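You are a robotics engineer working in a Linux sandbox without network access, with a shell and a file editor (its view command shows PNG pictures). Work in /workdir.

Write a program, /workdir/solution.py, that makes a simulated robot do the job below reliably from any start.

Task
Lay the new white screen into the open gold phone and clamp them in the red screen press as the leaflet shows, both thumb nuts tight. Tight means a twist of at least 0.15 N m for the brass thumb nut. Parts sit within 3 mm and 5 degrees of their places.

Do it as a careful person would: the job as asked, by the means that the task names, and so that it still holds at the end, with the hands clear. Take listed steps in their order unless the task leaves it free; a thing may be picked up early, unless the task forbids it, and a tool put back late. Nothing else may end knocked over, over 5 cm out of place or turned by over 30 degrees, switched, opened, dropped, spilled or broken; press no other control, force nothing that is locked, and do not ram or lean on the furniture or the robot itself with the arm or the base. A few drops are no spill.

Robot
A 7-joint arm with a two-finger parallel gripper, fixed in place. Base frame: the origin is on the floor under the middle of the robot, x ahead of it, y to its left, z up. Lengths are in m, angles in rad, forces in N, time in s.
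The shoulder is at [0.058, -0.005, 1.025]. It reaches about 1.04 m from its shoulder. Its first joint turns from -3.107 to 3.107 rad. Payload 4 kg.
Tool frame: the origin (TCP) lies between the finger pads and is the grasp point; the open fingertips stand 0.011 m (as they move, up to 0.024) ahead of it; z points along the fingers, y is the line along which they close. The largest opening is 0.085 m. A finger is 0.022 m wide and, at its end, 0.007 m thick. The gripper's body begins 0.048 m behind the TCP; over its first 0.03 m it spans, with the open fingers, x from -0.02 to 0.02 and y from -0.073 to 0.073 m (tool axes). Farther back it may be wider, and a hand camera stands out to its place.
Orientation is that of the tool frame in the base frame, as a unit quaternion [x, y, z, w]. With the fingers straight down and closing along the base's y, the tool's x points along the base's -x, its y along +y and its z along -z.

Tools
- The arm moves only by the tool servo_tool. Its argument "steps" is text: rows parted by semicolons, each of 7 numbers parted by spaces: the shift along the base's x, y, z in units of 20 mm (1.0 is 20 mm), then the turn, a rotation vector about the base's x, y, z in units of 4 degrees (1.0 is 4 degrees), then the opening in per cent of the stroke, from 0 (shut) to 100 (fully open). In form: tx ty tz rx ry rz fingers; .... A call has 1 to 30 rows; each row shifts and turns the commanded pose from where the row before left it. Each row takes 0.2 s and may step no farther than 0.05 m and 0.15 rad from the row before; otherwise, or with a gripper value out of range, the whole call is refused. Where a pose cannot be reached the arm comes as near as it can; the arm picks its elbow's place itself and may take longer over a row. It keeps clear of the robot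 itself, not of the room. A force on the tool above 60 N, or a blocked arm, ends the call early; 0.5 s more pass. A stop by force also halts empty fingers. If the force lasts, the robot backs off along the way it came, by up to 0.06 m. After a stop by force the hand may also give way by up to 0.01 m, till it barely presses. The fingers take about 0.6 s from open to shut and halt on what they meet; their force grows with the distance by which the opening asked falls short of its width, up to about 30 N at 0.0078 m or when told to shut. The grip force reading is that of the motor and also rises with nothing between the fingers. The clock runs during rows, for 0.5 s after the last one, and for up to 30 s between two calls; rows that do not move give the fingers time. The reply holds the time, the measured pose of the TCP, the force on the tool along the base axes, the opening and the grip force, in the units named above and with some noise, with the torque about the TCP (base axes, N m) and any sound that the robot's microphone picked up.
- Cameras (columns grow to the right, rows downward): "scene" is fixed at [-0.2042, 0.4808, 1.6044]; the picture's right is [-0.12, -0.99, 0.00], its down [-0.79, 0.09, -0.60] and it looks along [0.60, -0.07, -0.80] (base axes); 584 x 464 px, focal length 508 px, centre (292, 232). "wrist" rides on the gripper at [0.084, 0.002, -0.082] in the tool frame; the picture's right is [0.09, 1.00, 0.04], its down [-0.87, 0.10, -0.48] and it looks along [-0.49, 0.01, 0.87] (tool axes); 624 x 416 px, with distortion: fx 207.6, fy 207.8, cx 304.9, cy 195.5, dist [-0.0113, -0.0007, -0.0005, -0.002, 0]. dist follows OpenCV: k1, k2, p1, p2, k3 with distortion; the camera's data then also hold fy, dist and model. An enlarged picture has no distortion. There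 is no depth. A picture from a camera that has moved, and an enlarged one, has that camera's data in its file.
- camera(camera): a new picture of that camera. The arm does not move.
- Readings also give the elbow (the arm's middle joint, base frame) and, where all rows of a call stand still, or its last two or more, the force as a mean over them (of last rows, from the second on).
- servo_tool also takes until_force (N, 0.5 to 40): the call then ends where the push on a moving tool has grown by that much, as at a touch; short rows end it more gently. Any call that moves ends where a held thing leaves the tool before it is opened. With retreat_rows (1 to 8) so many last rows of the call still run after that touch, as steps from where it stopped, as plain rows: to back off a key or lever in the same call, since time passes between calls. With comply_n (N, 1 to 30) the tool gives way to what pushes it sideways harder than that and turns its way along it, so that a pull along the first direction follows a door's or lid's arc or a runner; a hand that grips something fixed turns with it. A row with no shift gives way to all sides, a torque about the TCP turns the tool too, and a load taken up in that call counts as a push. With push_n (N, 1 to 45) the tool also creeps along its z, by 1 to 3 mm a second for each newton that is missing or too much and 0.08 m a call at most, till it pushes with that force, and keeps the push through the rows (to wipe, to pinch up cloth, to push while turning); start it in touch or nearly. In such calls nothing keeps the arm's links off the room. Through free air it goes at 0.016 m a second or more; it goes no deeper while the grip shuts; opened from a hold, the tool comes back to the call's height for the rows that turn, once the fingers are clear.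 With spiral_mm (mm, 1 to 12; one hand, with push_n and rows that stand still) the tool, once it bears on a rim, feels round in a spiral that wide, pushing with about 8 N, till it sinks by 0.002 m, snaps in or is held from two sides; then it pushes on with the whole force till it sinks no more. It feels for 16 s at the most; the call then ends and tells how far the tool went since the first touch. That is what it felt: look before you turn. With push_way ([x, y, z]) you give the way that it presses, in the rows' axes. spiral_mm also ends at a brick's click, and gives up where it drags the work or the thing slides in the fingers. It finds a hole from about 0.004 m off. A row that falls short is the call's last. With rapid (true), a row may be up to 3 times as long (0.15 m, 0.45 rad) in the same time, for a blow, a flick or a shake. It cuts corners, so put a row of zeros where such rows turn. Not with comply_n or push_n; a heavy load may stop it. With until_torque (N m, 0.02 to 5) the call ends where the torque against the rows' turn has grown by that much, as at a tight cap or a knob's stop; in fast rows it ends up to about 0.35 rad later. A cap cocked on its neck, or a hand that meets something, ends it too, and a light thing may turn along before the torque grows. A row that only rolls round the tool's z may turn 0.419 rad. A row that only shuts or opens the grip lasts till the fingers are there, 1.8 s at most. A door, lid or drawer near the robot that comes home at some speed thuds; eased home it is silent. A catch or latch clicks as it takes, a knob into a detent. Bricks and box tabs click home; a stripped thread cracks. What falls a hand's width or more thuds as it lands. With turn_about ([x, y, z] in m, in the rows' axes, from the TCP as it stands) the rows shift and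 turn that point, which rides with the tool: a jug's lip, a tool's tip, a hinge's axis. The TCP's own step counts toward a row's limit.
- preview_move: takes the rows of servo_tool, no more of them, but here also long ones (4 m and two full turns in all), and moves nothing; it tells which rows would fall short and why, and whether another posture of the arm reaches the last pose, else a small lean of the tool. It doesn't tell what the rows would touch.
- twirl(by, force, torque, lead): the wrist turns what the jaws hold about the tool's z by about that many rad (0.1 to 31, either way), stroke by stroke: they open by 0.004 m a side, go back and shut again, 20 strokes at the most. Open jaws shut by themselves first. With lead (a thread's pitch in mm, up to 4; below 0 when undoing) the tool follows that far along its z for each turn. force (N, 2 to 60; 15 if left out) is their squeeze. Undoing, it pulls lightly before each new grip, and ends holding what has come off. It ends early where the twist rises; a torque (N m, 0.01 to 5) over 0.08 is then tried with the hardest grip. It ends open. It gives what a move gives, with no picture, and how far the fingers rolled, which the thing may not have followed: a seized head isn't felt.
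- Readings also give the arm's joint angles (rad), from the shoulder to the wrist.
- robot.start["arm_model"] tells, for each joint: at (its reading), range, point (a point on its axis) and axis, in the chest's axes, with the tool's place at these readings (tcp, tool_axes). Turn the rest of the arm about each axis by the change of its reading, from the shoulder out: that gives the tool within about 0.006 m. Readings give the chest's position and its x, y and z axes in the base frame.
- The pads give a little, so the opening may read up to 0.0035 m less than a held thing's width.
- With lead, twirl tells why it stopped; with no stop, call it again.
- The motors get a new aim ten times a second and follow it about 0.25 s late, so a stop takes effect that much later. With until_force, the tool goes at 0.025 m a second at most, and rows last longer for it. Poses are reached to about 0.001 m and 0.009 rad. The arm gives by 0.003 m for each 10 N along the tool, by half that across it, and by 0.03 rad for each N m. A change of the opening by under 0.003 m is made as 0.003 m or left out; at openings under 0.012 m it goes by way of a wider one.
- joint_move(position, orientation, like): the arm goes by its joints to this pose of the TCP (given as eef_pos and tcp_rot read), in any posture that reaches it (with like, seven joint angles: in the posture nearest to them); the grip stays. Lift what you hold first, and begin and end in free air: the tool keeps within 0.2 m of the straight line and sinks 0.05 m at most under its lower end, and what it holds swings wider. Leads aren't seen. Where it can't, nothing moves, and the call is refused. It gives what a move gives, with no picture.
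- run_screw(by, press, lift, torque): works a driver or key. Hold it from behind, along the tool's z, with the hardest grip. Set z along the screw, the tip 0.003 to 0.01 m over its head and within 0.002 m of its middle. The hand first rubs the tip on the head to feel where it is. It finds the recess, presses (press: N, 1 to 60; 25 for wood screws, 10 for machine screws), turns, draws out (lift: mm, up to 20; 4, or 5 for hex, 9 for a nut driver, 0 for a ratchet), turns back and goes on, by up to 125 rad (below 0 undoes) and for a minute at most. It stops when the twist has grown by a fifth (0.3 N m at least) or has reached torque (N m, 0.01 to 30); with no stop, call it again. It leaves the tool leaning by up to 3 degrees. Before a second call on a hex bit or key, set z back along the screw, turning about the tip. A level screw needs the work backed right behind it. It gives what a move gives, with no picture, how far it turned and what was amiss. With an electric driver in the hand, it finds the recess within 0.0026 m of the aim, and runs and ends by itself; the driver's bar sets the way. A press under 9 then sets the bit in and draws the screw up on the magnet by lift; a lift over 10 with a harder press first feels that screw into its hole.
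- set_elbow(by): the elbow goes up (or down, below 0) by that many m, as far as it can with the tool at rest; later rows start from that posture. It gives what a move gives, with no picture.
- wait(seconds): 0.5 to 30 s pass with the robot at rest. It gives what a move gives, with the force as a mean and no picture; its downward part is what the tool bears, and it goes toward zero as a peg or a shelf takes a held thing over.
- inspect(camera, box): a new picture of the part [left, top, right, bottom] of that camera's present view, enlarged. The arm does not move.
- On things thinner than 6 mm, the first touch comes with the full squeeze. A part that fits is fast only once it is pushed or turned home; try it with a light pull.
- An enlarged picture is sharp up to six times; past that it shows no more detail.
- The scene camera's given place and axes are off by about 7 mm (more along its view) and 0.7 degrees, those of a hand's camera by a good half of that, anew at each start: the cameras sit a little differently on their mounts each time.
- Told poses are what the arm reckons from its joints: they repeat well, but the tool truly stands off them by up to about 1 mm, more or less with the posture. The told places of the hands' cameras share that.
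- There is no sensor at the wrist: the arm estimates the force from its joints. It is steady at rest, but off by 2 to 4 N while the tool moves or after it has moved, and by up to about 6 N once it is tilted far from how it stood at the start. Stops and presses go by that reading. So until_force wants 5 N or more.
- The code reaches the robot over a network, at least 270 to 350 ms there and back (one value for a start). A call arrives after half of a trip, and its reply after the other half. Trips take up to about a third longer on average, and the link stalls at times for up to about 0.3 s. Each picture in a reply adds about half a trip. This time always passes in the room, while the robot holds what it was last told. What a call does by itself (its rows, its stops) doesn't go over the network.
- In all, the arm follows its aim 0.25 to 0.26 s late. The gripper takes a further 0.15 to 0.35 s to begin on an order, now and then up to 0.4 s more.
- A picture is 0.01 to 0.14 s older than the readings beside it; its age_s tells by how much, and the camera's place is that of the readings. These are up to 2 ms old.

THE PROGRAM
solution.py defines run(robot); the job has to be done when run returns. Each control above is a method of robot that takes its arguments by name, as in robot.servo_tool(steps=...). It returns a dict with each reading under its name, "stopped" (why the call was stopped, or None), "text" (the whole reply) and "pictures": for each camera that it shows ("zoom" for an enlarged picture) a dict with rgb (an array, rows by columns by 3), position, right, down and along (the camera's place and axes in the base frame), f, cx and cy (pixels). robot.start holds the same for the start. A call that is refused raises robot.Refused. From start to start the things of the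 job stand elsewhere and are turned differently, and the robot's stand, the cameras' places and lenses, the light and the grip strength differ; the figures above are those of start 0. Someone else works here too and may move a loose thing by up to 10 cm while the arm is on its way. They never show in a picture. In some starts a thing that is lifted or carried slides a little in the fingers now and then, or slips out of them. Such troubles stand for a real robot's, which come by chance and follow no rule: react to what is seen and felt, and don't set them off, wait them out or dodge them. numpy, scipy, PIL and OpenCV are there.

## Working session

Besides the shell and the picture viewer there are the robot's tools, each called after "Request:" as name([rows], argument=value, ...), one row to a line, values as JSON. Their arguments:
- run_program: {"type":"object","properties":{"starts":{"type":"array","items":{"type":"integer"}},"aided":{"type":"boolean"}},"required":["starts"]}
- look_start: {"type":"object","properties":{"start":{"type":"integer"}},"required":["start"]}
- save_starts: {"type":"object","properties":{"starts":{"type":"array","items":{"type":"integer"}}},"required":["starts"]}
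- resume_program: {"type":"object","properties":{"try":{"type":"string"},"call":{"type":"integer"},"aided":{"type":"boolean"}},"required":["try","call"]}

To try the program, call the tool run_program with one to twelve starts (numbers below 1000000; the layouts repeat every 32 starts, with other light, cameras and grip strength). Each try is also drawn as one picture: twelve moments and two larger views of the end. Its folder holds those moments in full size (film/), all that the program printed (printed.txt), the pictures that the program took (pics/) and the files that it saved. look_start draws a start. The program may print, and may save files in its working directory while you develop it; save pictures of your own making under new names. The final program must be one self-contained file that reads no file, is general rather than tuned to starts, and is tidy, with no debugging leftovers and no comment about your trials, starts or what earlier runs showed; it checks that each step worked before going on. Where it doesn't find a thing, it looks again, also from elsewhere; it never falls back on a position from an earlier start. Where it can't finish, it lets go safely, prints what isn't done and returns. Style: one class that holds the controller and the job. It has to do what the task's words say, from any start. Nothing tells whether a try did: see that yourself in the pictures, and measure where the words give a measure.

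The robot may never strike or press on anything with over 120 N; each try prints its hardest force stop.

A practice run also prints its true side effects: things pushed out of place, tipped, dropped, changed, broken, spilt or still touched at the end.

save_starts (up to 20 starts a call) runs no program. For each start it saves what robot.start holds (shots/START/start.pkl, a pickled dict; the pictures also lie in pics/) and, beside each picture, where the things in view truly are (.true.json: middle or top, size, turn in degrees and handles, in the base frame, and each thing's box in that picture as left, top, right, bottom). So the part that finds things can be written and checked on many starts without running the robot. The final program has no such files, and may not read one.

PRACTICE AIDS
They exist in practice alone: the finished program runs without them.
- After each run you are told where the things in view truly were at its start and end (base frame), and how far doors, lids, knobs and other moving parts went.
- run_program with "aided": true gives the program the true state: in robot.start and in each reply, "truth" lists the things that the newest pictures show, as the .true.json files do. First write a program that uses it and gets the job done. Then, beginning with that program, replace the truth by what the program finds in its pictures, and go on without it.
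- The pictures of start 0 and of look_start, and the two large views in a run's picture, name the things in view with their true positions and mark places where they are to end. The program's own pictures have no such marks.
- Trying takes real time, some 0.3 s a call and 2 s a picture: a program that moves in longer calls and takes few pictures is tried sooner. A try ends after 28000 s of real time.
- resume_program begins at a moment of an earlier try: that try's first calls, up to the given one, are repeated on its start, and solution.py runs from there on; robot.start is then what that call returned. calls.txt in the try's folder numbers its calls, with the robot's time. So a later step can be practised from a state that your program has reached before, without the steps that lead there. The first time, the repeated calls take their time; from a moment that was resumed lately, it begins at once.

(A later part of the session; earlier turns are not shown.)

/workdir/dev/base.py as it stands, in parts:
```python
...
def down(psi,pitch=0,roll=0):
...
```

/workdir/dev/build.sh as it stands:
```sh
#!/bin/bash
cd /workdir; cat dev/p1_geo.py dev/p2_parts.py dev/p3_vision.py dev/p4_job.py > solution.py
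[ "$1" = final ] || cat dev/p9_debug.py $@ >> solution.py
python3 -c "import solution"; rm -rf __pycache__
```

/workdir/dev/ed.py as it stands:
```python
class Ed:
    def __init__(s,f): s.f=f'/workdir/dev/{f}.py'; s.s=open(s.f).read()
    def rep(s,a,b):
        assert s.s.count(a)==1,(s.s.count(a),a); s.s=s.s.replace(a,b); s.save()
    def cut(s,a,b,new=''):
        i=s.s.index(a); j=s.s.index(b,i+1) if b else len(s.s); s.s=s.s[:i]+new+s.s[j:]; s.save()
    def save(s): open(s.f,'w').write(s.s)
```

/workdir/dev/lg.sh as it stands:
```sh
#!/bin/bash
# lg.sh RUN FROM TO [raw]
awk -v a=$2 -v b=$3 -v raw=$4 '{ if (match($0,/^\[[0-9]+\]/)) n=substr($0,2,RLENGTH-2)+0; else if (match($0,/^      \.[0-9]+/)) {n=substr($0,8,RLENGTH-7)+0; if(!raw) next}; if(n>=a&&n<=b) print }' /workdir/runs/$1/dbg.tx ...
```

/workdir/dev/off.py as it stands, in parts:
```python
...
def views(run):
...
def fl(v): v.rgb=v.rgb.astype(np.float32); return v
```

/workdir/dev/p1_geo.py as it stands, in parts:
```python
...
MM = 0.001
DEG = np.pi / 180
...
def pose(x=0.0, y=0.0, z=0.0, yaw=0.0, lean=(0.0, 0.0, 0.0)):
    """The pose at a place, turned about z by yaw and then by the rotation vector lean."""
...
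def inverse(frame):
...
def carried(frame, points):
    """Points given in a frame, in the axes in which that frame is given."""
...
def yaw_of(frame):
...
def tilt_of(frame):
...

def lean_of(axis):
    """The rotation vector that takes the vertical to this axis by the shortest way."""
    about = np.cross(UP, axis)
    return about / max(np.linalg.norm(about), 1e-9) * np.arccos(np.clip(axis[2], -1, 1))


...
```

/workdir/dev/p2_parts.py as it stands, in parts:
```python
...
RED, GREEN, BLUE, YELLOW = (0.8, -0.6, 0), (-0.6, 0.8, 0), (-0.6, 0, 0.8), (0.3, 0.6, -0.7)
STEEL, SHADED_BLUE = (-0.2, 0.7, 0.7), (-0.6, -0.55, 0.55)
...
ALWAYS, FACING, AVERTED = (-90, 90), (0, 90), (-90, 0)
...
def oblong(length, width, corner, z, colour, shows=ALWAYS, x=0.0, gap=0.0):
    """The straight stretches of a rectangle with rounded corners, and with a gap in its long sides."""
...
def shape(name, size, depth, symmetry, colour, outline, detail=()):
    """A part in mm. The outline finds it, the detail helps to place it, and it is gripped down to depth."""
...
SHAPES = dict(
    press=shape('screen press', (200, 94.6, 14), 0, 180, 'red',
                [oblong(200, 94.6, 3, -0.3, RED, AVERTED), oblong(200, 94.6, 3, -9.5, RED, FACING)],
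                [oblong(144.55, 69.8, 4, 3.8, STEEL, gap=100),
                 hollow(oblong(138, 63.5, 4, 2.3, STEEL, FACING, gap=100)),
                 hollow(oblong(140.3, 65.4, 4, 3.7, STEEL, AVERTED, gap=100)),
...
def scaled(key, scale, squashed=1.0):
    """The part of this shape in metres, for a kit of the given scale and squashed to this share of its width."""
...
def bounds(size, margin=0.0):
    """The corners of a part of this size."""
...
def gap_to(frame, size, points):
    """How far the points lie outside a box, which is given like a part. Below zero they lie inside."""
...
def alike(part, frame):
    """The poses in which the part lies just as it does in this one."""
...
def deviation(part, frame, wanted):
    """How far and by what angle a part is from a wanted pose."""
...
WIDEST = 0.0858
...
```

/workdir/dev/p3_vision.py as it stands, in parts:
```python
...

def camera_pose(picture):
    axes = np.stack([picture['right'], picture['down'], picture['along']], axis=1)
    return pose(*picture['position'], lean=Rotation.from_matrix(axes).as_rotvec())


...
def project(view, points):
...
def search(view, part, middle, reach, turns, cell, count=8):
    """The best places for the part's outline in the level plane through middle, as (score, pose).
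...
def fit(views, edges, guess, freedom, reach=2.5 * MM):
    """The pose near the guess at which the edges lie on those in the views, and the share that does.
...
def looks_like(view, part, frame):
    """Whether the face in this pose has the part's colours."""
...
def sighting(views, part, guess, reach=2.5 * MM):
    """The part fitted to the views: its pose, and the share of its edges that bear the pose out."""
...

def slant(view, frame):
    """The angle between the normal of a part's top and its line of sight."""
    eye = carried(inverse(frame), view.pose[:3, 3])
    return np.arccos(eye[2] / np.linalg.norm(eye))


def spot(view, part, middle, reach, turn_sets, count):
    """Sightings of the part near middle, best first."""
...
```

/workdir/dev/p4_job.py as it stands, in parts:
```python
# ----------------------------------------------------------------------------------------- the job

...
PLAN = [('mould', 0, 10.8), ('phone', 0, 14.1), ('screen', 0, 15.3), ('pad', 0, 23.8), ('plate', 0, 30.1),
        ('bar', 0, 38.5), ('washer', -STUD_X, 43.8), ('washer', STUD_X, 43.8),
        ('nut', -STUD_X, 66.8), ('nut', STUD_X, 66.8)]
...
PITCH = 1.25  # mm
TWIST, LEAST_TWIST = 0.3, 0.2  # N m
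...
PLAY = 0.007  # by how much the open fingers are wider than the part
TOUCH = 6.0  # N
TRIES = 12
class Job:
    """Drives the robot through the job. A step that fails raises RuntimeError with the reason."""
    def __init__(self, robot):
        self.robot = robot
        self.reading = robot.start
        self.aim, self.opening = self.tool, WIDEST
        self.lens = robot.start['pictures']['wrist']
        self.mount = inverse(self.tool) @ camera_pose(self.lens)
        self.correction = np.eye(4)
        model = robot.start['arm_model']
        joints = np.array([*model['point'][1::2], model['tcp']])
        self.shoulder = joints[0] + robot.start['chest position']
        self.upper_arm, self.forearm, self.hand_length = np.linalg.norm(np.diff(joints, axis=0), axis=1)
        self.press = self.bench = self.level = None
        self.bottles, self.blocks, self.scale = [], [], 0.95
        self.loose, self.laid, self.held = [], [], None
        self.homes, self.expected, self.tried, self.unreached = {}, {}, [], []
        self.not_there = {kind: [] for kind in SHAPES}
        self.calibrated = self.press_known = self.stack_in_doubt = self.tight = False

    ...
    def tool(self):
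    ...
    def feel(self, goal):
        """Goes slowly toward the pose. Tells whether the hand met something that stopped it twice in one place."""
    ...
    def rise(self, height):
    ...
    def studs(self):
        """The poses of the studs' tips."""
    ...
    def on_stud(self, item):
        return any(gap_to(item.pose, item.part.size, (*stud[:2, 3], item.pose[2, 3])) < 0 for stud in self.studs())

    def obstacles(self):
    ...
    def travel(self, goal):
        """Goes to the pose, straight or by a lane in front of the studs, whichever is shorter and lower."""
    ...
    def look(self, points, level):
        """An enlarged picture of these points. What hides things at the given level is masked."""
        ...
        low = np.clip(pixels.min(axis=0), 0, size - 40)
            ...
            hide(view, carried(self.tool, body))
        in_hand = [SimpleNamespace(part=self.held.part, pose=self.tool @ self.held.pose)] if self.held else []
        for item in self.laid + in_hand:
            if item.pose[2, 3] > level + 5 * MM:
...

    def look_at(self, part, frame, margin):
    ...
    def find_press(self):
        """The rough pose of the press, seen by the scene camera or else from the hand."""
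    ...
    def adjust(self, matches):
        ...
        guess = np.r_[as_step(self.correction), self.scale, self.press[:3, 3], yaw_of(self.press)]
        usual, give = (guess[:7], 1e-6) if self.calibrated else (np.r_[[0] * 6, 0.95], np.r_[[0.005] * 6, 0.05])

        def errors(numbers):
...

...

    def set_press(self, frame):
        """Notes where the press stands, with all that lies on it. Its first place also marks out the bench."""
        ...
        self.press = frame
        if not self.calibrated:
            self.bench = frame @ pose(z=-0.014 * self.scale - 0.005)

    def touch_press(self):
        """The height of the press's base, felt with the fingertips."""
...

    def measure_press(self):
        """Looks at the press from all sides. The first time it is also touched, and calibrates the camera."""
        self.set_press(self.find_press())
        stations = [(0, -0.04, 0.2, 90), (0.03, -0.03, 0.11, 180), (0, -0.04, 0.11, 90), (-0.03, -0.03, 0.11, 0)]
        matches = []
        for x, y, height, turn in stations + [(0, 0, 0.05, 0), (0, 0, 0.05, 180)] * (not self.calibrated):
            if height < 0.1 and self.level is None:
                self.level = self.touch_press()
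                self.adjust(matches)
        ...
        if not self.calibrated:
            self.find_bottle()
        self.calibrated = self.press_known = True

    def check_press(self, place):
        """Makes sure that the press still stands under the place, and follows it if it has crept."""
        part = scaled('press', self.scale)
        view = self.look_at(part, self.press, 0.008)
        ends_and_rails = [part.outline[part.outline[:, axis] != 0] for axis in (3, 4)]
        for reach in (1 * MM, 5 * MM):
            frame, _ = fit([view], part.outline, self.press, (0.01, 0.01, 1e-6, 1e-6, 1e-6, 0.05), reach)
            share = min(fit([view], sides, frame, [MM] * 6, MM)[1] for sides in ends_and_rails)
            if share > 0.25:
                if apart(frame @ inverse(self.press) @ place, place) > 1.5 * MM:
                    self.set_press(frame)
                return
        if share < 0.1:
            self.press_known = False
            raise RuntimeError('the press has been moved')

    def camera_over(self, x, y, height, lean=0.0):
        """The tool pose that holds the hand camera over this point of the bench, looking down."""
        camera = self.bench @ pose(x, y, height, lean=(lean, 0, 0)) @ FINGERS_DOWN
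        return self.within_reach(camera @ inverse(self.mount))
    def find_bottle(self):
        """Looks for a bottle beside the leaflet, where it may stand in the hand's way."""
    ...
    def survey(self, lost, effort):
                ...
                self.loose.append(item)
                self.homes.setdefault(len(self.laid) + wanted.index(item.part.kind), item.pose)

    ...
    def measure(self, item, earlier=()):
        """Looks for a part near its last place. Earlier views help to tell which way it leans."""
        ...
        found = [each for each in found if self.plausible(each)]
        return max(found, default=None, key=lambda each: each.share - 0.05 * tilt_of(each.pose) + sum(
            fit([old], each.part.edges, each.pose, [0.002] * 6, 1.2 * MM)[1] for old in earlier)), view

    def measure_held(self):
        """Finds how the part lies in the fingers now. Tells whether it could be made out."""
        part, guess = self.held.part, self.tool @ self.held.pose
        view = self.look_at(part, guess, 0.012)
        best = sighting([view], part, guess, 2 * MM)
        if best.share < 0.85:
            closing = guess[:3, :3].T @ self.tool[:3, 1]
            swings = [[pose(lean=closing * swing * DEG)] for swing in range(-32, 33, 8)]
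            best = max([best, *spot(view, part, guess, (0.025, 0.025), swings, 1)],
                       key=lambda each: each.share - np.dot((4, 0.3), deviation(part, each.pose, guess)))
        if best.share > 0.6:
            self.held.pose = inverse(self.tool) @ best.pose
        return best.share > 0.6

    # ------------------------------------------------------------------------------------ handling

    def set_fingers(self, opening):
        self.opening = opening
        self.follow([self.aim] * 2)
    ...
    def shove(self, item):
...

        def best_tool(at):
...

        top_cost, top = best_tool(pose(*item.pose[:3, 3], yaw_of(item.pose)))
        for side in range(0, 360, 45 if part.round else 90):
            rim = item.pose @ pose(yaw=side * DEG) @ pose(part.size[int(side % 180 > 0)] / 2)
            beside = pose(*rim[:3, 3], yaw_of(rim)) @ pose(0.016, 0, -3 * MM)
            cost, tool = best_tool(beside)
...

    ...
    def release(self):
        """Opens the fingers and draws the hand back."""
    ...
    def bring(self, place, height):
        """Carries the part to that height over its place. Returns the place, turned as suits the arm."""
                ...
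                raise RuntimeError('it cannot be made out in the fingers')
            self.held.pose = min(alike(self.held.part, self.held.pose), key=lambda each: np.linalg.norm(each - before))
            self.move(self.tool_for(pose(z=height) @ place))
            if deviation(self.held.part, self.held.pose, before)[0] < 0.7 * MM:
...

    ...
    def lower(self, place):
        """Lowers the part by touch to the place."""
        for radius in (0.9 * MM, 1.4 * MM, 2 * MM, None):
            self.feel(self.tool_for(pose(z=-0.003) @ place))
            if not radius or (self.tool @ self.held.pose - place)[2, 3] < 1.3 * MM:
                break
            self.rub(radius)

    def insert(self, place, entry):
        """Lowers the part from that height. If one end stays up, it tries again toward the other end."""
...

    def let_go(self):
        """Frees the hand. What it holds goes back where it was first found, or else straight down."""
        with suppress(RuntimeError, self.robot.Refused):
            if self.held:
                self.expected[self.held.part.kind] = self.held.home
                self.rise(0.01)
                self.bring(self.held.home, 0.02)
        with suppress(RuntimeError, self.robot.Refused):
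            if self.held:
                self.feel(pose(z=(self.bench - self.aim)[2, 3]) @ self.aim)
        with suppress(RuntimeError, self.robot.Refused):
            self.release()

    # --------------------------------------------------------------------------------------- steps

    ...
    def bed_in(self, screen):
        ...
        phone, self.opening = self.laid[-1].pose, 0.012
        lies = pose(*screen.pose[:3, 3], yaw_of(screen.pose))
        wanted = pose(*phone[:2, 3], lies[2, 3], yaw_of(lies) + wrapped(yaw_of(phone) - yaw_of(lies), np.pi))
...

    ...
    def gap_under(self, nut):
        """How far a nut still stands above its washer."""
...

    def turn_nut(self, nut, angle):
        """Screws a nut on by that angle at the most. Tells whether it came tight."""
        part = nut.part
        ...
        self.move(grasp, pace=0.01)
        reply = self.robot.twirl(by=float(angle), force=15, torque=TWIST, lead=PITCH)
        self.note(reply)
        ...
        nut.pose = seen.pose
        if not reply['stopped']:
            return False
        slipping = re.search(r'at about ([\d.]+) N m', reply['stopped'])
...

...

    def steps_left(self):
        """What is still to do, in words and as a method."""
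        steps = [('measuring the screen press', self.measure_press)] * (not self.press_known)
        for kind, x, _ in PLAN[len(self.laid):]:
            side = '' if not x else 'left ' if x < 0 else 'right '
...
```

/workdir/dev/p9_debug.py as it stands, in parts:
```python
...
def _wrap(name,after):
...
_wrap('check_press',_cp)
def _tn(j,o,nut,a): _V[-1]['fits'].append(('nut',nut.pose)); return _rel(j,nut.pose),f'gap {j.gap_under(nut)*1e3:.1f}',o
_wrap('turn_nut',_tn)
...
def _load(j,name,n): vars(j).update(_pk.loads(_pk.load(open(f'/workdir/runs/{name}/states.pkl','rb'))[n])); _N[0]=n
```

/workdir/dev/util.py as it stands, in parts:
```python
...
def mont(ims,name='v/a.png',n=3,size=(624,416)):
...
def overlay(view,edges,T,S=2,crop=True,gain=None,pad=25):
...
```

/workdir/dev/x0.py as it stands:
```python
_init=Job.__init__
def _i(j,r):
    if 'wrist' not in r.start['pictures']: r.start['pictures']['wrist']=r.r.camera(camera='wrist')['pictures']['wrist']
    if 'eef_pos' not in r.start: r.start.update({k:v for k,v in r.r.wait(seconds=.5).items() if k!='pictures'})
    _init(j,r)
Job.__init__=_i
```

View /workdir/v/a.png

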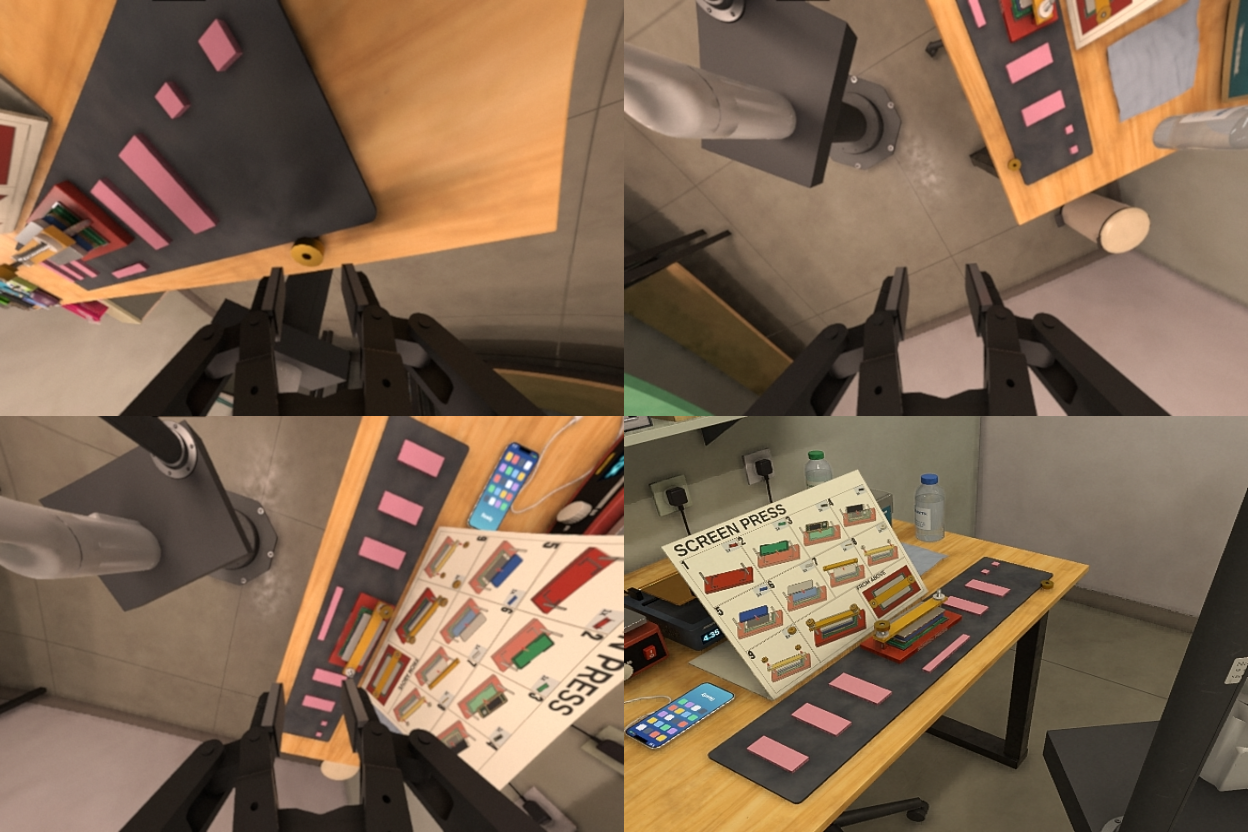

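```bash
cd /workdir; python3 - <<'E'
import sys; sys.path.insert(0,'dev')
from ed import Ed
e=Ed('p3_vision')
e.rep('''def camera_pose(picture):''','''FLAT = (0.01, 0.01, 1e-6, 1e-6, 1e-6, 0.05)  # the freedom of a thing that can only slide on the bench


def camera_pose(picture):''')
e.rep('''def slant(view, frame):''','''def levelled(view, item):
    """The sighting with the part lying level, if the picture bears that out nearly as well."""
    frame, share = fit([view], item.part.edges, upright(item.pose), np.add(FLAT, (0, 0, 0.01, 0, 0, 0)), 1.5 * MM)
    if tilt_of(item.pose) < 2 * DEG and share > item.share - 0.15:
        item.pose = frame
    return item


def slant(view, frame):''')
e=Ed('p1_geo')
e.rep('''def lean_of(axis):''','''def upright(frame):
    """The same pose without its lean."""
    return pose(*frame[:3, 3], yaw_of(frame))


def lean_of(axis):''')
e=Ed('p4_job')
e.rep('''best_tool(pose(*item.pose[:3, 3], yaw_of(item.pose)))''','''best_tool(upright(item.pose))''')
e.rep('''pose(*rim[:3, 3], yaw_of(rim)) @''','''upright(rim) @''')
e.rep('''pose(*screen.pose[:3, 3], yaw_of(screen.pose))''','''upright(screen.pose)''')
e.rep('''wanted.index(item.part.kind), item.pose)''','''wanted.index(item.part.kind), upright(item.pose))''')
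# measure_held
e.cut('''        part, guess = self.held.part, self.tool @ self.held.pose
        view = self.look_at(part, guess, 0.012)''','''        return best.share > 0.6''','''        part, guess = self.held.part, self.tool @ self.held.pose

        def merit(each):
            off_centre = abs((inverse(self.tool) @ each.pose @ pose(z=-part.size[2] / 2))[1, 3])
            return each.share - np.dot((4, 0.3), deviation(part, each.pose, guess)) - 150 * max(0, off_centre - MM)

        view = self.look_at(part, guess, 0.012)
        best = sighting([view], part, guess, 2 * MM)
        if merit(best) < 0.85:
            closing = guess[:3, :3].T @ self.tool[:3, 1]
            swings = [[pose(lean=closing * swing * DEG)] for swing in range(-32, 33, 8)]
            best = max([best, *spot(view, part, guess, (0.025, 0.025), swings, 1)], key=merit)
        if best.share > 0.6:
            nearest = min(alike(part, best.pose), key=lambda twin: np.linalg.norm(twin - guess))
            self.held.pose = inverse(self.tool) @ nearest
''')
e.rep('''            self.held.pose = min(alike(self.held.part, self.held.pose), key=lambda each: np.linalg.norm(each - before))
''','')
e.rep('''        """Lowers the part by touch to the place."""
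''','''        """Lowers the part by touch to the place. A nut stops where its thread begins."""
        slack = (2.6 if self.held.part.kind == 'nut' else 1.3) * MM
''')
e.rep('''[2, 3] < 1.3 * MM:
                break''','''[2, 3] < slack:
                break''')
e.cut('''    def let_go(self):''','''    # ------------------------------------------------------------------------------------''','''    def let_go(self):
        """Frees the hand. What it holds stays on its stud, goes back where it was found, or else straight down."""
        if self.held and not self.on_stud(self.in_hand()):
            with suppress(RuntimeError, self.robot.Refused):
                self.expected[self.held.part.kind] = self.held.home
                self.rise(0.01)
                self.bring(self.held.home, 0.02)
        with suppress(RuntimeError, self.robot.Refused):
            if self.held:
                self.feel(pose(z=(self.bench - self.aim)[2, 3]) @ self.aim)
        with suppress(RuntimeError, self.robot.Refused):
            self.release()

''')
e.rep('''        return any(gap_to(item.pose, item.part.size, (*stud[:2, 3], item.pose[2, 3])) < 0 for stud in self.studs())
''','''        middle = item.pose[2, 3] - item.part.size[2] / 2
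        return any(gap_to(item.pose, item.part.size, (*stud[:2, 3], min(middle, stud[2, 3]))) < 0
                   for stud in self.studs())

    def in_hand(self):
        return SimpleNamespace(part=self.held.part, pose=self.tool @ self.held.pose)
''')
e.rep('''        in_hand = [SimpleNamespace(part=self.held.part, pose=self.tool @ self.held.pose)] if self.held else []
        for item in self.laid + in_hand:''','''        for item in self.laid + ([self.in_hand()] if self.held else []):''')
# press
e.rep('''        self.calibrated = self.press_known = self.stack_in_doubt''','''        self.calibrated = self.press_moved = self.stack_in_doubt''')
e.rep('''        usual, give = (guess[:7], 1e-6) if self.calibrated else (np.r_[[0] * 6, 0.95], np.r_[[0.005] * 6, 0.05])
''','''        usual, give = np.r_[[0] * 6, 0.95], np.r_[[0.005] * 6, 0.05]
''')
e.cut('''    def measure_press(self):''','''            if height < 0.1''','''    def measure_press(self):
        """Looks at the press from all sides and touches it, which also calibrates the hand camera."""
        self.set_press(self.find_press())
        matches = []
        for x, y, height, turn in ((0, -0.04, 0.2, 90), (0.03, -0.03, 0.11, 180), (0, -0.04, 0.11, 90),
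                                   (-0.03, -0.03, 0.11, 0), (0, 0, 0.05, 0), (0, 0, 0.05, 180)):
''')
e.rep('''        if not self.calibrated:
            self.find_bottle()
        self.calibrated = self.press_known = True
''','''        self.find_bottle()
        self.calibrated = True

    def sight_press(self, aside, height, doubt):
        """Looks for the press from above, where the stack hides least of it. Tells whether it was found."""
        part, self.opening = scaled('press', self.scale), WIDEST
        x, y, _ = (inverse(self.bench) @ self.press)[:3, 3]
        self.travel(self.camera_over(x + aside, y, height))
        view = self.look(carried(self.press, bounds(part.size + (2 * doubt, 2 * doubt, 0))), np.inf)
        turns = [pose(yaw=yaw) for yaw in np.arange(-8 * doubt, 8 * doubt, 0.02)]
        rough = search(view, part, self.press, (doubt, doubt), turns, 1.6 * MM, 20)
        fits = [fit([view], part.outline, frame, FLAT) for _, frame in rough if looks_like(view, part, frame)]
        frame, share = max(fits, key=lambda result: result[1], default=(None, 0))
        if share > 0.6:
            self.set_press(frame)
        return share > 0.6

    def find_press_again(self):
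        if not any(self.sight_press(x, 0.34, 0.12) and self.sight_press(0, 0.2, 0.012) for x in (0, 0.08, -0.08)):
            raise RuntimeError('it is nowhere to be seen')
        self.press_moved = False
''')
e.rep('''(0.01, 0.01, 1e-6, 1e-6, 1e-6, 0.05), reach)''','''FLAT, reach)''')
e.rep('''            self.press_known = False
''','''            self.press_moved = True
''')
e.rep('''] * (not self.press_known)
''','''] * (not self.calibrated)
        steps += [('finding the screen press again', self.find_press_again)] * self.press_moved
''')
e.rep('''        return max(found, default=None, key=lambda each: each.share - 0.05 * tilt_of(each.pose) + sum(
            fit([old], each.part.edges, each.pose, [0.002] * 6, 1.2 * MM)[1] for old in earlier)), view
''','''        best = max(found, default=None, key=lambda each: each.share - 0.05 * tilt_of(each.pose) + sum(
            fit([old], each.part.edges, each.pose, [0.002] * 6, 1.2 * MM)[1] for old in earlier))
        return best and levelled(view, best), view
''')
# tightening
e.rep('''    def turn_nut(self, nut, angle):
        """Screws a nut on by that angle at the most. Tells whether it came tight."""''','''    def turn_nut(self, nut, angle, squeeze, twist):
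        """Screws a nut on by that angle at the most. Tells whether it came tight."""''')
e.rep('''force=15, torque=TWIST''','''force=squeeze, torque=twist''')
e.cut('''        if not reply['stopped']:
            return False''','''    def steps_left''','''        stop = reply['stopped'] or ''
        slipping = re.search(r'at about ([\\d.]+) N m', stop)
        tight = 'torque asked for' in stop or bool(slipping) and float(slipping[1]) >= LEAST_TWIST
        return tight and self.gap_under(nut) < 2.5 * MM

    def tighten(self):
        """Runs both nuts down and then tightens them in turn, so that the bar stays level."""
        nuts, tight_in_a_row = self.laid[-2:], 0
        for nut in nuts[::-1] * 5:
            turns = (self.gap_under(nut) / MM - 0.8) / PITCH
            if turns > 0.5:
                self.turn_nut(nut, min(2 * np.pi * turns, 16), LIGHT_GRIP, TWIST)
        # Weak fingers slip round a tight nut before they reach the full twist.
        for twist, nut in product([TWIST] * 6 + [LEAST_TWIST] * 4, nuts):
            tight_in_a_row = tight_in_a_row + 1 if self.turn_nut(nut, np.pi, FIRM_GRIP, twist) else 0
            if tight_in_a_row == 4:
                self.tight = True
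                return
        raise RuntimeError('they do not come tight')

''')
e.rep('''TOUCH = 6.0  # N''','''TOUCH, LIGHT_GRIP, FIRM_GRIP = 6.0, 15.0, 40.0  # N''')
E
cat > dev/t2.py <<'E'
from off import *
import collections
D=collections.defaultdict(list)
for r in sorted(glob.glob('runs/047_*')):
    log=open(r+'/dbg.txt').read(); V=views(r[5:])
    for m in re.finditer(r'\[(\d+)\] measure (\w+) \[(.*)\] q([\d.]+)',log):
        v=V[int(m[1])]; kind,F=v.fits[0]; fl(v); part=scaled(kind,v.scale); j=SimpleNamespace(press=v.press)
        L=lambda F:(inverse(v.press)@F)[:3,3]*1e3
        if tilt_of(F)>2*DEG: continue
        G,sh=fit([v],part.edges,upright(F),np.add(FLAT,(0,0,.01,0,0,0)),1.5*MM)
        laid=abs(L(F)[1])<5 and abs(L(F)[0])<100
        a,b=L(F),L(G)
        if laid:
            w=[p for p in PLAN if p[0]==kind and p[1]*a[0]>=0][0]; o=np.array([w[1],0,w[2]])*v.scale
            D[kind].append(np.r_[a-o,b-o,sh-float(m[4])])
        else: D[kind+' loose'].append(np.r_[b-a,sh-float(m[4])])
for k,a in sorted(D.items()):
    a=np.array(a); print(k,len(a),'mean',a.mean(0),'sd',a.std(0),'max',abs(a).max(0))
E
python3 dev/t2.py
```

```text
bar 12 mean [ 0.02  0.48 -1.    0.07  0.47 -0.66  0.01] sd [0.2  0.34 0.38 0.18 0.33 0.23 0.01] max [0.4  0.97 2.06 0.47 0.97 1.12 0.03]
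bar loose 24 mean [-0.04 -0.01 -0.56 -0.  ] sd [0.1  0.03 0.37 0.01] max [0.2  0.06 1.43 0.04]
mould 12 mean [ 0.09  0.34  0.12  0.05  0.3   0.65 -0.09] sd [0.5  0.33 0.26 0.4  0.39 0.63 0.09] max [0.88 0.79 0.63 0.68 0.83 1.47 0.2 ]
mould loose 24 mean [ 0.01 -0.    0.05 -0.  ] sd [0.01 0.01 0.1  0.  ] max [0.03 0.02 0.25 0.  ]
nut 24 mean [-0.1   0.34  0.01 -0.05  0.56  0.43 -0.01] sd [0.26 0.28 0.81 0.29 0.3  0.86 0.02] max [0.61 0.83 1.75 0.51 0.98 1.87 0.06]
nut loose 44 mean [ 0.02  0.13  0.27 -0.  ] sd [0.1  0.15 0.29 0.01] max [0.42 0.58 1.08 0.05]
pad 24 mean [-0.88  0.5   0.07 -0.87  0.51  0.67 -0.12] sd [0.97 0.35 0.26 0.96 0.36 0.63 0.13] max [1.98 1.03 0.55 2.05 0.98 1.89 0.35]
pad loose 34 mean [-0.   -0.03  0.14 -0.02] sd [0.06 0.22 0.21 0.06] max [0.27 1.11 1.08 0.21]
phone 12 mean [-0.02  0.43  0.18 -0.03  0.43  0.18 -0.  ] sd [0.36 0.43 0.22 0.38 0.43 0.31 0.  ] max [0.65 0.98 0.44 0.66 0.98 0.64 0.01]
phone loose 22 mean [ 0.   -0.02 -0.05 -0.  ] sd [0.01 0.04 0.11 0.  ] max [0.02 0.09 0.27 0.  ]
plate 12 mean [ 0.06  0.55  0.14  0.06  0.54  0.16 -0.  ] sd [0.35 0.39 0.16 0.36 0.39 0.18 0.01] max [0.76 1.31 0.51 0.76 1.28 0.48 0.03]
plate loose 26 mean [ 0.01 -0.   -0.02  0.  ] sd [0.02 0.02 0.08 0.  ] max [0.06 0.05 0.17 0.  ]
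screen 31 mean [ 0.05  0.68  0.17  0.03  0.66  0.35 -0.03] sd [0.43 0.61 0.36 0.49 0.61 0.35 0.03] max [1.15 1.62 0.91 1.2  1.62 1.08 0.1 ]
screen loose 24 mean [ 0.  0. -0. -0.] sd [0.01 0.02 0.05 0.01] max [0.01 0.04 0.1  0.02]
washer 25 mean [-0.07  0.09  0.34 -0.07  0.1   0.35  0.  ] sd [0.36 0.42 0.23 0.36 0.43 0.22 0.  ] max [0.82 1.07 0.9  0.84 1.18 0.82 0.02]
washer loose 48 mean [-0.03 -0.05 -0.13  0.  ] sd [0.02 0.02 0.05 0.  ] max [0.11 0.09 0.24 0.  ]
```

```bash
cd /workdir; cat > dev/t3.py <<'E'
from off import *
ims=[]
for r,n in (('047_start101',122),('047_start101',114),('047_start105',124),('047_start105',116),('047_start100',0),('047_start108',0)):
    V=views(r)
    if not n: n=[k for k,v in V.items() if v.fits and v.fits[0][0]=='pad'][-1]
    v=fl(V[n]); kind,F=v.fits[0]; part=scaled('pad',v.scale)
    eye=carried(inverse(F),v.pose[:3,3]); s=np.sign(eye[0]); print(r,n,eye*1e3,np.degrees(np.arctan2(abs(eye[0])-part.size[0]/2,eye[2])),(inverse(v.press)@F)[:3,3]*1e3)
    for e in (s,-s):
        c=project(v,carried(F,[e*part.size[0]/2,part.size[1]*.3,0])); S=6
        im=overlay(v,part.edges,F,S=S); x,y=((c+.5)*S).astype(int); im=np.pad(im,((300,300),(300,300),(0,0)))[y+300-110:y+300+110,x+300-160:x+300+160]; ims.append(im)
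mont(ims,n=4,size=(320,220))
E
python3 dev/t3.py
```

```text
047_start101 122 [-73.01  -1.04 123.57] 4.218637485406858 [-1.7   0.25 24.45]
047_start101 114 [ 76.09   1.4  100.54] 6.91654580843132 [-0.81  0.1  51.56]
047_start105 124 [ 82.4   -2.68 121.17] 9.059811858787372 [-1.87  0.59 23.72]
047_start105 116 [86.25 -3.05 97.14] 13.415620219532515 [ 0.18  1.   50.6 ]
047_start100 120 [-76.2    5.14 116.31] 9.802206699273189 [ 0.04  0.49 21.37]
047_start108 123 [ 66.21  -5.66 127.72] 2.1519430426597776 [-1.05  0.74 23.66]
```

View /workdir/v/a.png

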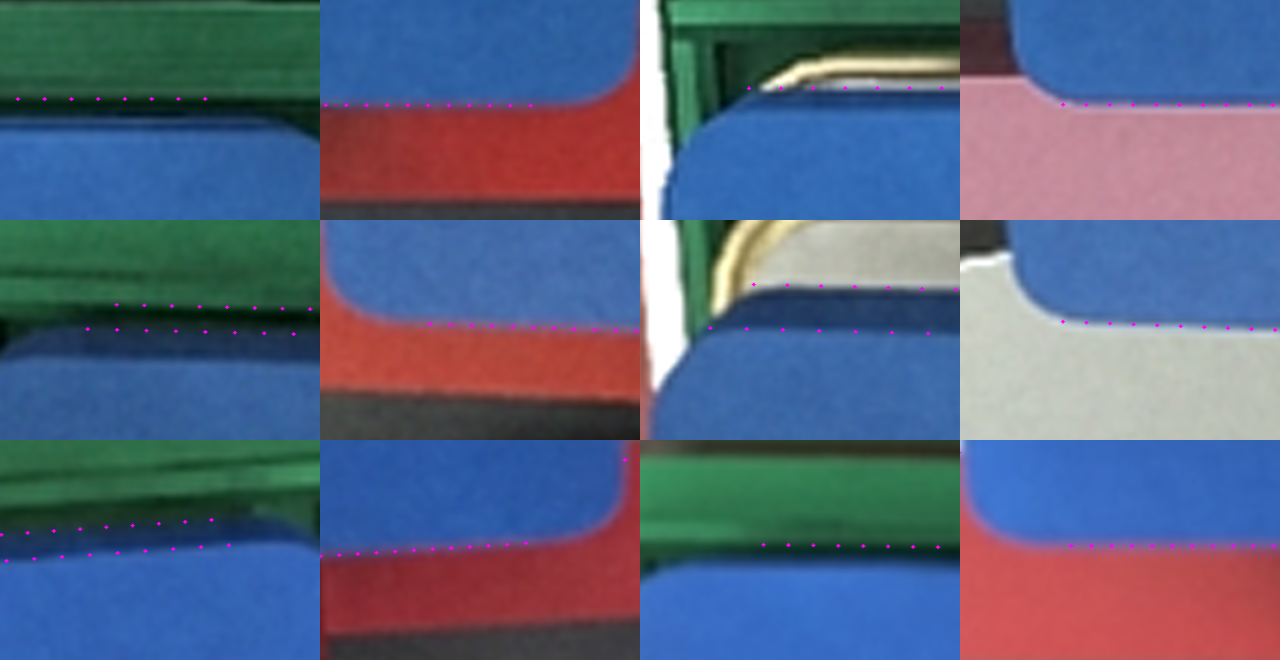

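```bash
cd /workdir; cat > dev/t2.py <<'E'
from off import *
import collections
LB=(.15,.45,.88)
def model(a,c1,b,c2): return shape('foam pad', (124.5, 57.1, 8.3), 7.4, 180, 'blue',[oblong(124.5, 57.1, 7, -0.4, BLUE, (-90,a)), oblong(124.5, 57.1, 7, -8.3, c2, (b,90))],[oblong(124.5, 57.1, 7, 0, c1, (a, 90))])
M=dict(old=SHAPES['pad'],a=model(3,LB,3,BLUE),b=model(3,LB,15,SHADED_BLUE),c=model(3,LB,3,(-.65,-.2,.73)),d=model(3,LB,11,(-.65,-.2,.73)))
D=collections.defaultdict(list)
for r in sorted(glob.glob('runs/04[017]_*')):
    log=open(r+'/dbg.txt').read(); V=views(r[5:]); seen=collections.Counter()
    for m in re.finditer(r'\[(\d+)\] measure(_held)? pad \[(.*)\] q([\d.]+)(.*)',log):
        v=V[int(m[1])]; kind,F=v.fits[0]; fl(v)
        L=lambda F:(inverse(v.press)@F)[:3,3]*1e3
        if tilt_of(F)>3*DEG: continue
        cl=('held' if m[2] else '')+('laid' if abs(L(F)[1])<5 and abs(L(F)[0])<100 else 'loose')+('hi' if L(F)[2]>35 else '')
        seen[cl]+=1
        if seen[cl]>1: continue
        for k,S in M.items():
            SHAPES['pad']=S; part=scaled('pad',v.scale)
            if m[2]: part=scaled('pad',v.scale,float(m[5].split('/')[1])*MM/part.size[1])
            ss=[sighting([v],part,F@pose(d),2*MM) for d in(-.0012,0,.0012)]
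            s=np.sign(carried(inverse(F),v.pose[:3,3])[0]); ref=F if cl!='laid' else v.press@pose(yaw=round(yaw_of(inverse(v.press)@F)/np.pi)*np.pi)
            if m[2]: ref=pose(*v.tool[:3,3],yaw_of(F))
            x=[(inverse(ref)@e.pose)[0,3]*1e3*s for e in ss]
            D[cl,k].append([np.mean(x),np.ptp(x),np.mean([e.share for e in ss]),tilt_of(ss[1].pose)/DEG])
for k,a in sorted(D.items()):
    a=np.array(a); print(k,len(a),'mean',a.mean(0),'sd',a.std(0),'min',a.min(0)[[0,2]],'max',a.max(0)[[0,1,3]])
E
python3 dev/t2.py
```

```text
('heldlaid', 'a') 22 mean [-0.65  1.04  0.91  0.3 ] sd [3.63 0.98 0.05 0.16] min [-9.    0.81] max [8.81 3.65 0.67]
('heldlaid', 'b') 22 mean [-0.16  0.47  0.98  0.31] sd [3.7  0.85 0.03 0.17] min [-8.92  0.91] max [9.4  2.51 0.72]
('heldlaid', 'c') 22 mean [-0.38  0.04  0.97  0.3 ] sd [3.61 0.18 0.04 0.16] min [-9.03  0.85] max [8.67 0.86 0.66]
('heldlaid', 'd') 22 mean [-0.26  0.3   0.98  0.29] sd [3.65 0.71 0.03 0.16] min [-9.03  0.92] max [8.67 2.51 0.72]
('heldlaid', 'old') 22 mean [0.12 1.22 0.94 0.3 ] sd [3.63 0.71 0.04 0.18] min [-9.03  0.88] max [9.11 2.18 0.81]
('heldlaidhi', 'a') 22 mean [-0.73  0.87  0.89  0.28] sd [3.51 0.81 0.06 0.18] min [-9.31  0.78] max [7.82 1.99 0.79]
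('heldlaidhi', 'b') 22 mean [-0.37  0.22  0.99  0.27] sd [3.56 0.53 0.02 0.17] min [-9.19  0.94] max [8.37 1.75 0.74]
('heldlaidhi', 'c') 22 mean [-0.44  0.16  0.98  0.27] sd [3.56 0.46 0.03 0.18] min [-9.3   0.88] max [8.35 1.63 0.77]
('heldlaidhi', 'd') 22 mean [-0.41  0.22  0.99  0.27] sd [3.57 0.53 0.02 0.17] min [-9.3   0.94] max [8.35 1.75 0.77]
('heldlaidhi', 'old') 22 mean [-0.24  0.7   0.96  0.26] sd [3.48 0.79 0.05 0.17] min [-8.74  0.85] max [8.73 2.01 0.75]
('heldloose', 'a') 22 mean [-0.18  0.5   0.97  0.29] sd [3.22 0.75 0.03 0.22] min [-9.21  0.92] max [8.25 2.08 0.91]
('heldloose', 'b') 22 mean [0.23 0.94 0.98 0.29] sd [3.32 0.8  0.04 0.23] min [-9.23  0.81] max [9.26 1.98 0.95]
('heldloose', 'c') 22 mean [-0.11  0.3   0.98  0.29] sd [3.36 0.64 0.04 0.23] min [-9.91  0.86] max [8.81 2.1  0.91]
('heldloose', 'd') 22 mean [0.08 0.63 0.99 0.29] sd [3.36 0.78 0.02 0.23] min [-9.91  0.9 ] max [8.81 2.1  0.95]
('heldloose', 'old') 22 mean [0.35 1.31 0.87 0.31] sd [3.3  0.68 0.06 0.24] min [-9.21  0.76] max [9.3  2.16 0.99]
('laid', 'a') 22 mean [-0.05  1.05  0.9   0.33] sd [0.76 0.74 0.05 0.31] min [-1.5   0.79] max [1.64 2.12 1.27]
('laid', 'b') 22 mean [0.3  0.61 0.97 0.34] sd [0.65 0.86 0.03 0.31] min [-1.35  0.9 ] max [1.63 2.4  1.27]
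('laid', 'c') 22 mean [0.09 0.6  0.94 0.33] sd [0.68 0.81 0.05 0.31] min [-1.41  0.8 ] max [1.63 2.13 1.27]
('laid', 'd') 22 mean [0.17 0.74 0.96 0.34] sd [0.69 0.86 0.03 0.32] min [-1.41  0.9 ] max [1.63 2.4  1.27]
('laid', 'old') 22 mean [0.45 0.99 0.93 0.38] sd [0.73 0.7  0.04 0.35] min [-0.9   0.85] max [1.7  2.08 1.31]
('loose', 'a') 22 mean [-0.34  0.7   0.94  0.3 ] sd [0.35 0.72 0.06 0.26] min [-1.03  0.82] max [0.48 1.84 1.05]
('loose', 'b') 22 mean [0.03 0.58 0.99 0.41] sd [0.35 0.6  0.02 0.4 ] min [-0.46  0.91] max [0.78 1.64 1.3 ]
('loose', 'c') 22 mean [-0.25  0.57  0.94  0.31] sd [0.34 0.64 0.05 0.26] min [-0.69  0.84] max [0.73 1.58 1.06]
('loose', 'd') 22 mean [0.01 0.5  0.99 0.42] sd [0.34 0.56 0.02 0.4 ] min [-0.46  0.91] max [0.78 1.45 1.3 ]
('loose', 'old') 22 mean [0.04 0.73 0.88 0.43] sd [0.33 0.64 0.07 0.43] min [-0.58  0.81] max [0.57 1.69 1.34]
```

```bash
cd /workdir; python3 - <<'E'
import sys; sys.path.insert(0,'dev')
from ed import Ed
e=Ed('p3_vision'); e.cut('def levelled','def slant')
e=Ed('p2_parts')
e.rep('STEEL, SHADED_BLUE = (-0.2, 0.7, 0.7), (-0.6, -0.55, 0.55)','STEEL, LIT_BLUE, SHADED_BLUE = (-0.2, 0.7, 0.7), (0.15, 0.45, 0.88), (-0.65, -0.2, 0.73)')
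e.rep('''-0.4, BLUE, AVERTED), oblong(124.5, 57.1, 7, -8.3, SHADED_BLUE, FACING)],
              [oblong(124.5, 57.1, 7, 0, BLUE, (7, 90))]),''','''-0.4, BLUE, (-90, 3)), oblong(124.5, 57.1, 7, -8.3, SHADED_BLUE, (3, 90))],
              [oblong(124.5, 57.1, 7, 0, LIT_BLUE, (3, 90))]),''')
e=Ed('p4_job')
e.rep('''        best = max(found, default=None, key''','''        return max(found, default=None, key''')
e.rep('''for old in earlier))
        return best and levelled(view, best), view
''','''for old in earlier)), view
''')
e.rep('''        return max(np.divide(errors, (1.5 * MM, 3 * MM, 3 * DEG))) < leeway and not item.part.upturned
''','''        limits = 1.9 * MM, 3 * MM, (3.5 if self.on_stud(item) else 2.2) * DEG
        return max(np.divide(errors, limits)) < leeway and not item.part.upturned
''')
e.rep("3.0 if kind == 'screen' else 1.0","2.5 if kind == 'screen' else 1.0")
E
cat > dev/x1.py <<'E'
_run0=Job.run
def _x(j):
    _load(j,'047_start106',308); j.aim=j.tool; j.press_moved=True; j.let_go(); _run0(j)
Job.run=_x
E
cat >> dev/p9_debug.py <<'E'
_wrap('sight_press',lambda j,o,*a:(a,o,j.press[:3,3]*1e3,round(yaw_of(j.press)/DEG,2)))
E
dev/build.sh dev/x0.py dev/x1.py
```

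```text
(no output)
```

Request:
resume_program(try="047_start106", call=308)

```text
start 106: the program ran to its end; ended at 938 s after 42 calls; force stops 0; side effects: none; picture: runs/048_start106/film.png
truly, at the start (base frame, m): green silicone mould middle [0.27, 0.479, 0.781], turned 50.0 degrees; open gold phone middle [0.509, 0.279, 0.779], turned 62.0 degrees; new white screen middle [0.14, 0.594, 0.777], turned -153.0 degrees; blue foam pad middle [0.185, 0.515, 0.78], turned 39.0 degrees; silver pressure plate middle [0.578, 0.224, 0.779], turned -128.0 degrees; yellow cross bar middle [0.352, 0.334, 0.78], turned -40.0 degrees; white washer middle [0.648, 0.21, 0.778], turned -49.0 degrees; white washer middle [0.682, 0.182, 0.778], turned 137.0 degrees; brass thumb nut middle [0.579, 0.097, 0.771], turned 80.0 degrees; brass thumb nut middle [0.74, 0.243, 0.771], turned -136.0 degrees
truly, at the end (base frame, m): green silicone mould middle [0.425, 0.383, 0.787], turned -43.0 degrees; open gold phone middle [0.425, 0.383, 0.792], turned -44.0 degrees; blue foam pad middle [0.426, 0.381, 0.8], turned -44.0 degrees; silver pressure plate middle [0.426, 0.381, 0.806], turned -44.0 degrees; yellow cross bar middle [0.426, 0.383, 0.813], turned -43.0 degrees; white washer middle [0.369, 0.437, 0.819], turned -49.0 degrees; white washer middle [0.482, 0.33, 0.819], turned 151.0 degrees; brass thumb nut middle [0.481, 0.329, 0.833], turned -127.0 degrees; brass thumb nut middle [0.368, 0.436, 0.836], turned -142.0 degrees; red screen press middle [0.425, 0.383, 0.805], turned -43.0 degrees; long black board middle [0.39, 0.378, 0.77], turned -40.0 degrees; leaflet middle [0.486, 0.545, 0.897], turned -40.0 degrees; screen cloth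 middle [0.742, 0.372, 0.765], its own corners [[0.635, 0.362, 0.765], [0.75, 0.269, 0.765], [0.845, 0.381, 0.765], [0.73, 0.474, 0.765]], 100% lying open; water bottle middle [0.867, 0.297, 0.85], turned -65.0 degrees; ultrasonic bath lid middle [0.899, 0.489, 0.875], turned to -0.0 degrees (shut 0.0, open 105.0)
truly, parts that move: UV lamp drawer slides from 0 (shut) to 159 (open) mm: 0 at the start, 0 to 0 on the way, 0 at the end; ultrasonic bath lid turns from 0 (shut) to 105 (open) degrees: -0 at the start, -0 to -0 on the way, -0 at the end; warming plate dial turns from 0 (shut) to 180 (open) degrees: 168.5 at the start, 168.5 to 168.5 on the way, 168.5 at the end; warming plate switch turns from -14 (shut) to 14 (open) degrees: -14 at the start, -14 to -14 on the way, -14 at the end
 f
    t=after(j,o,*a,**k)
TypeError: _tn() takes 4 positional arguments but 6 were given
```

```bash
cd /workdir; dev/lg.sh 048_start106 300 900 | grep -v '^ ' | sed 's/mean force.*fingers//' | cut -c1-130 | head -60
```

```text
[311] measure_held nut [ 0.1 0. 6.1 -0.7 0.5 55. ] q1.00 w26.5/25.5
[314] feel [ 326.9 -119.8 -1.7 -7.7 22.7 119.4] True [1.7, 3.8, -0.5]
[318] sight_press (0, 0.34, 0.12) True [425.3 383.2 783. ] -43.35
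[320] sight_press (0, 0.2, 0.012) True [424.9 383.1 783. ] -43.35
[320] -- lay_next nut
[322] measure nut [ 304. -101.4 -4.4 2.3 0.7 33.3] q1.00
[324] measure nut [ 303.8 -101.4 -4.9 2.2 0.2 63.2] q0.97
[330] measure_held nut [ -0.3 0.2 5.7 -0. -0. -29.3] q1.00 w25.7/25.5
[332] measure_held nut [ -0.4 0.1 6.1 -0. -0. -29.6] q0.98 w25.7/25.5
[336] feel [77.8 0.5 62.2 -0.1 0.2 60.1] False [-1.4, 0.0, -0.4]
[337] measure_held nut [ -0.6 0.1 6.1 -0.5 1.5 -28.1] q0.98 w25.1/25.5
[339] feel [77.8 -0. 59.6 -0.6 -0.5 60.4] False [-0.4, 1.0, 4.0]
[342] measure nut [77.6 0.2 60.7 -1.1 -0.1 65.5] q1.00
[342] -- tighten 
[346] >  rolled: 16.005 / strokes: 6 | None
[349] FAIL tighten Traceback (most recent call last):
TypeError: _tn() takes 4 positional arguments but 6 were given

[349] Traceback (most recent call last):
TypeError: _tn() takes 4 positional arguments but 6 were given

[349] END 937.6 cpu 5
```

```bash
cd /workdir; sed -i 's/^def _tn(j,o,nut,a)/def _tn(j,o,nut,*a)/' dev/p9_debug.py; dev/build.sh; cat > dev/fails.sh <<'E'
#!/bin/bash
# fails.sh RUN BEFORE AFTER COUNT
for n in $(grep FAIL /workdir/runs/$1/dbg.txt | sed 's/\[\([0-9]*\)\].*/\1/' | head -$4); do echo "== $1 $n"; /workdir/dev/lg.sh $1 $((n-$2)) $((n+$3)) | grep -v '^ '; done
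E
cat > dev/nuts.sh <<'E'
#!/bin/bash
for d in /workdir/runs/$1_*; do echo ${d##*start} $(grep -m1 measure_press $d/dbg.txt | awk '{print $NF}') $(grep -B1 'measure_held nut' $d/dbg.txt | grep -o ' g[0-9.]*' | head -1) $(grep -c turn_nut $d/dbg.txt) $(grep 'fingers rolled' $d/dbg.txt | tail -7 | sed 's/.*rolled: \([0-9.]*\) . strokes: \([0-9]*\).*| \(.\).*/\1:\2\3/') gaps $(grep turn_nut $d/dbg.txt | tail -2 | awk '{print $(NF-1)}'); done
E
chmod +x dev/*.sh
```

```text
(no output)
```

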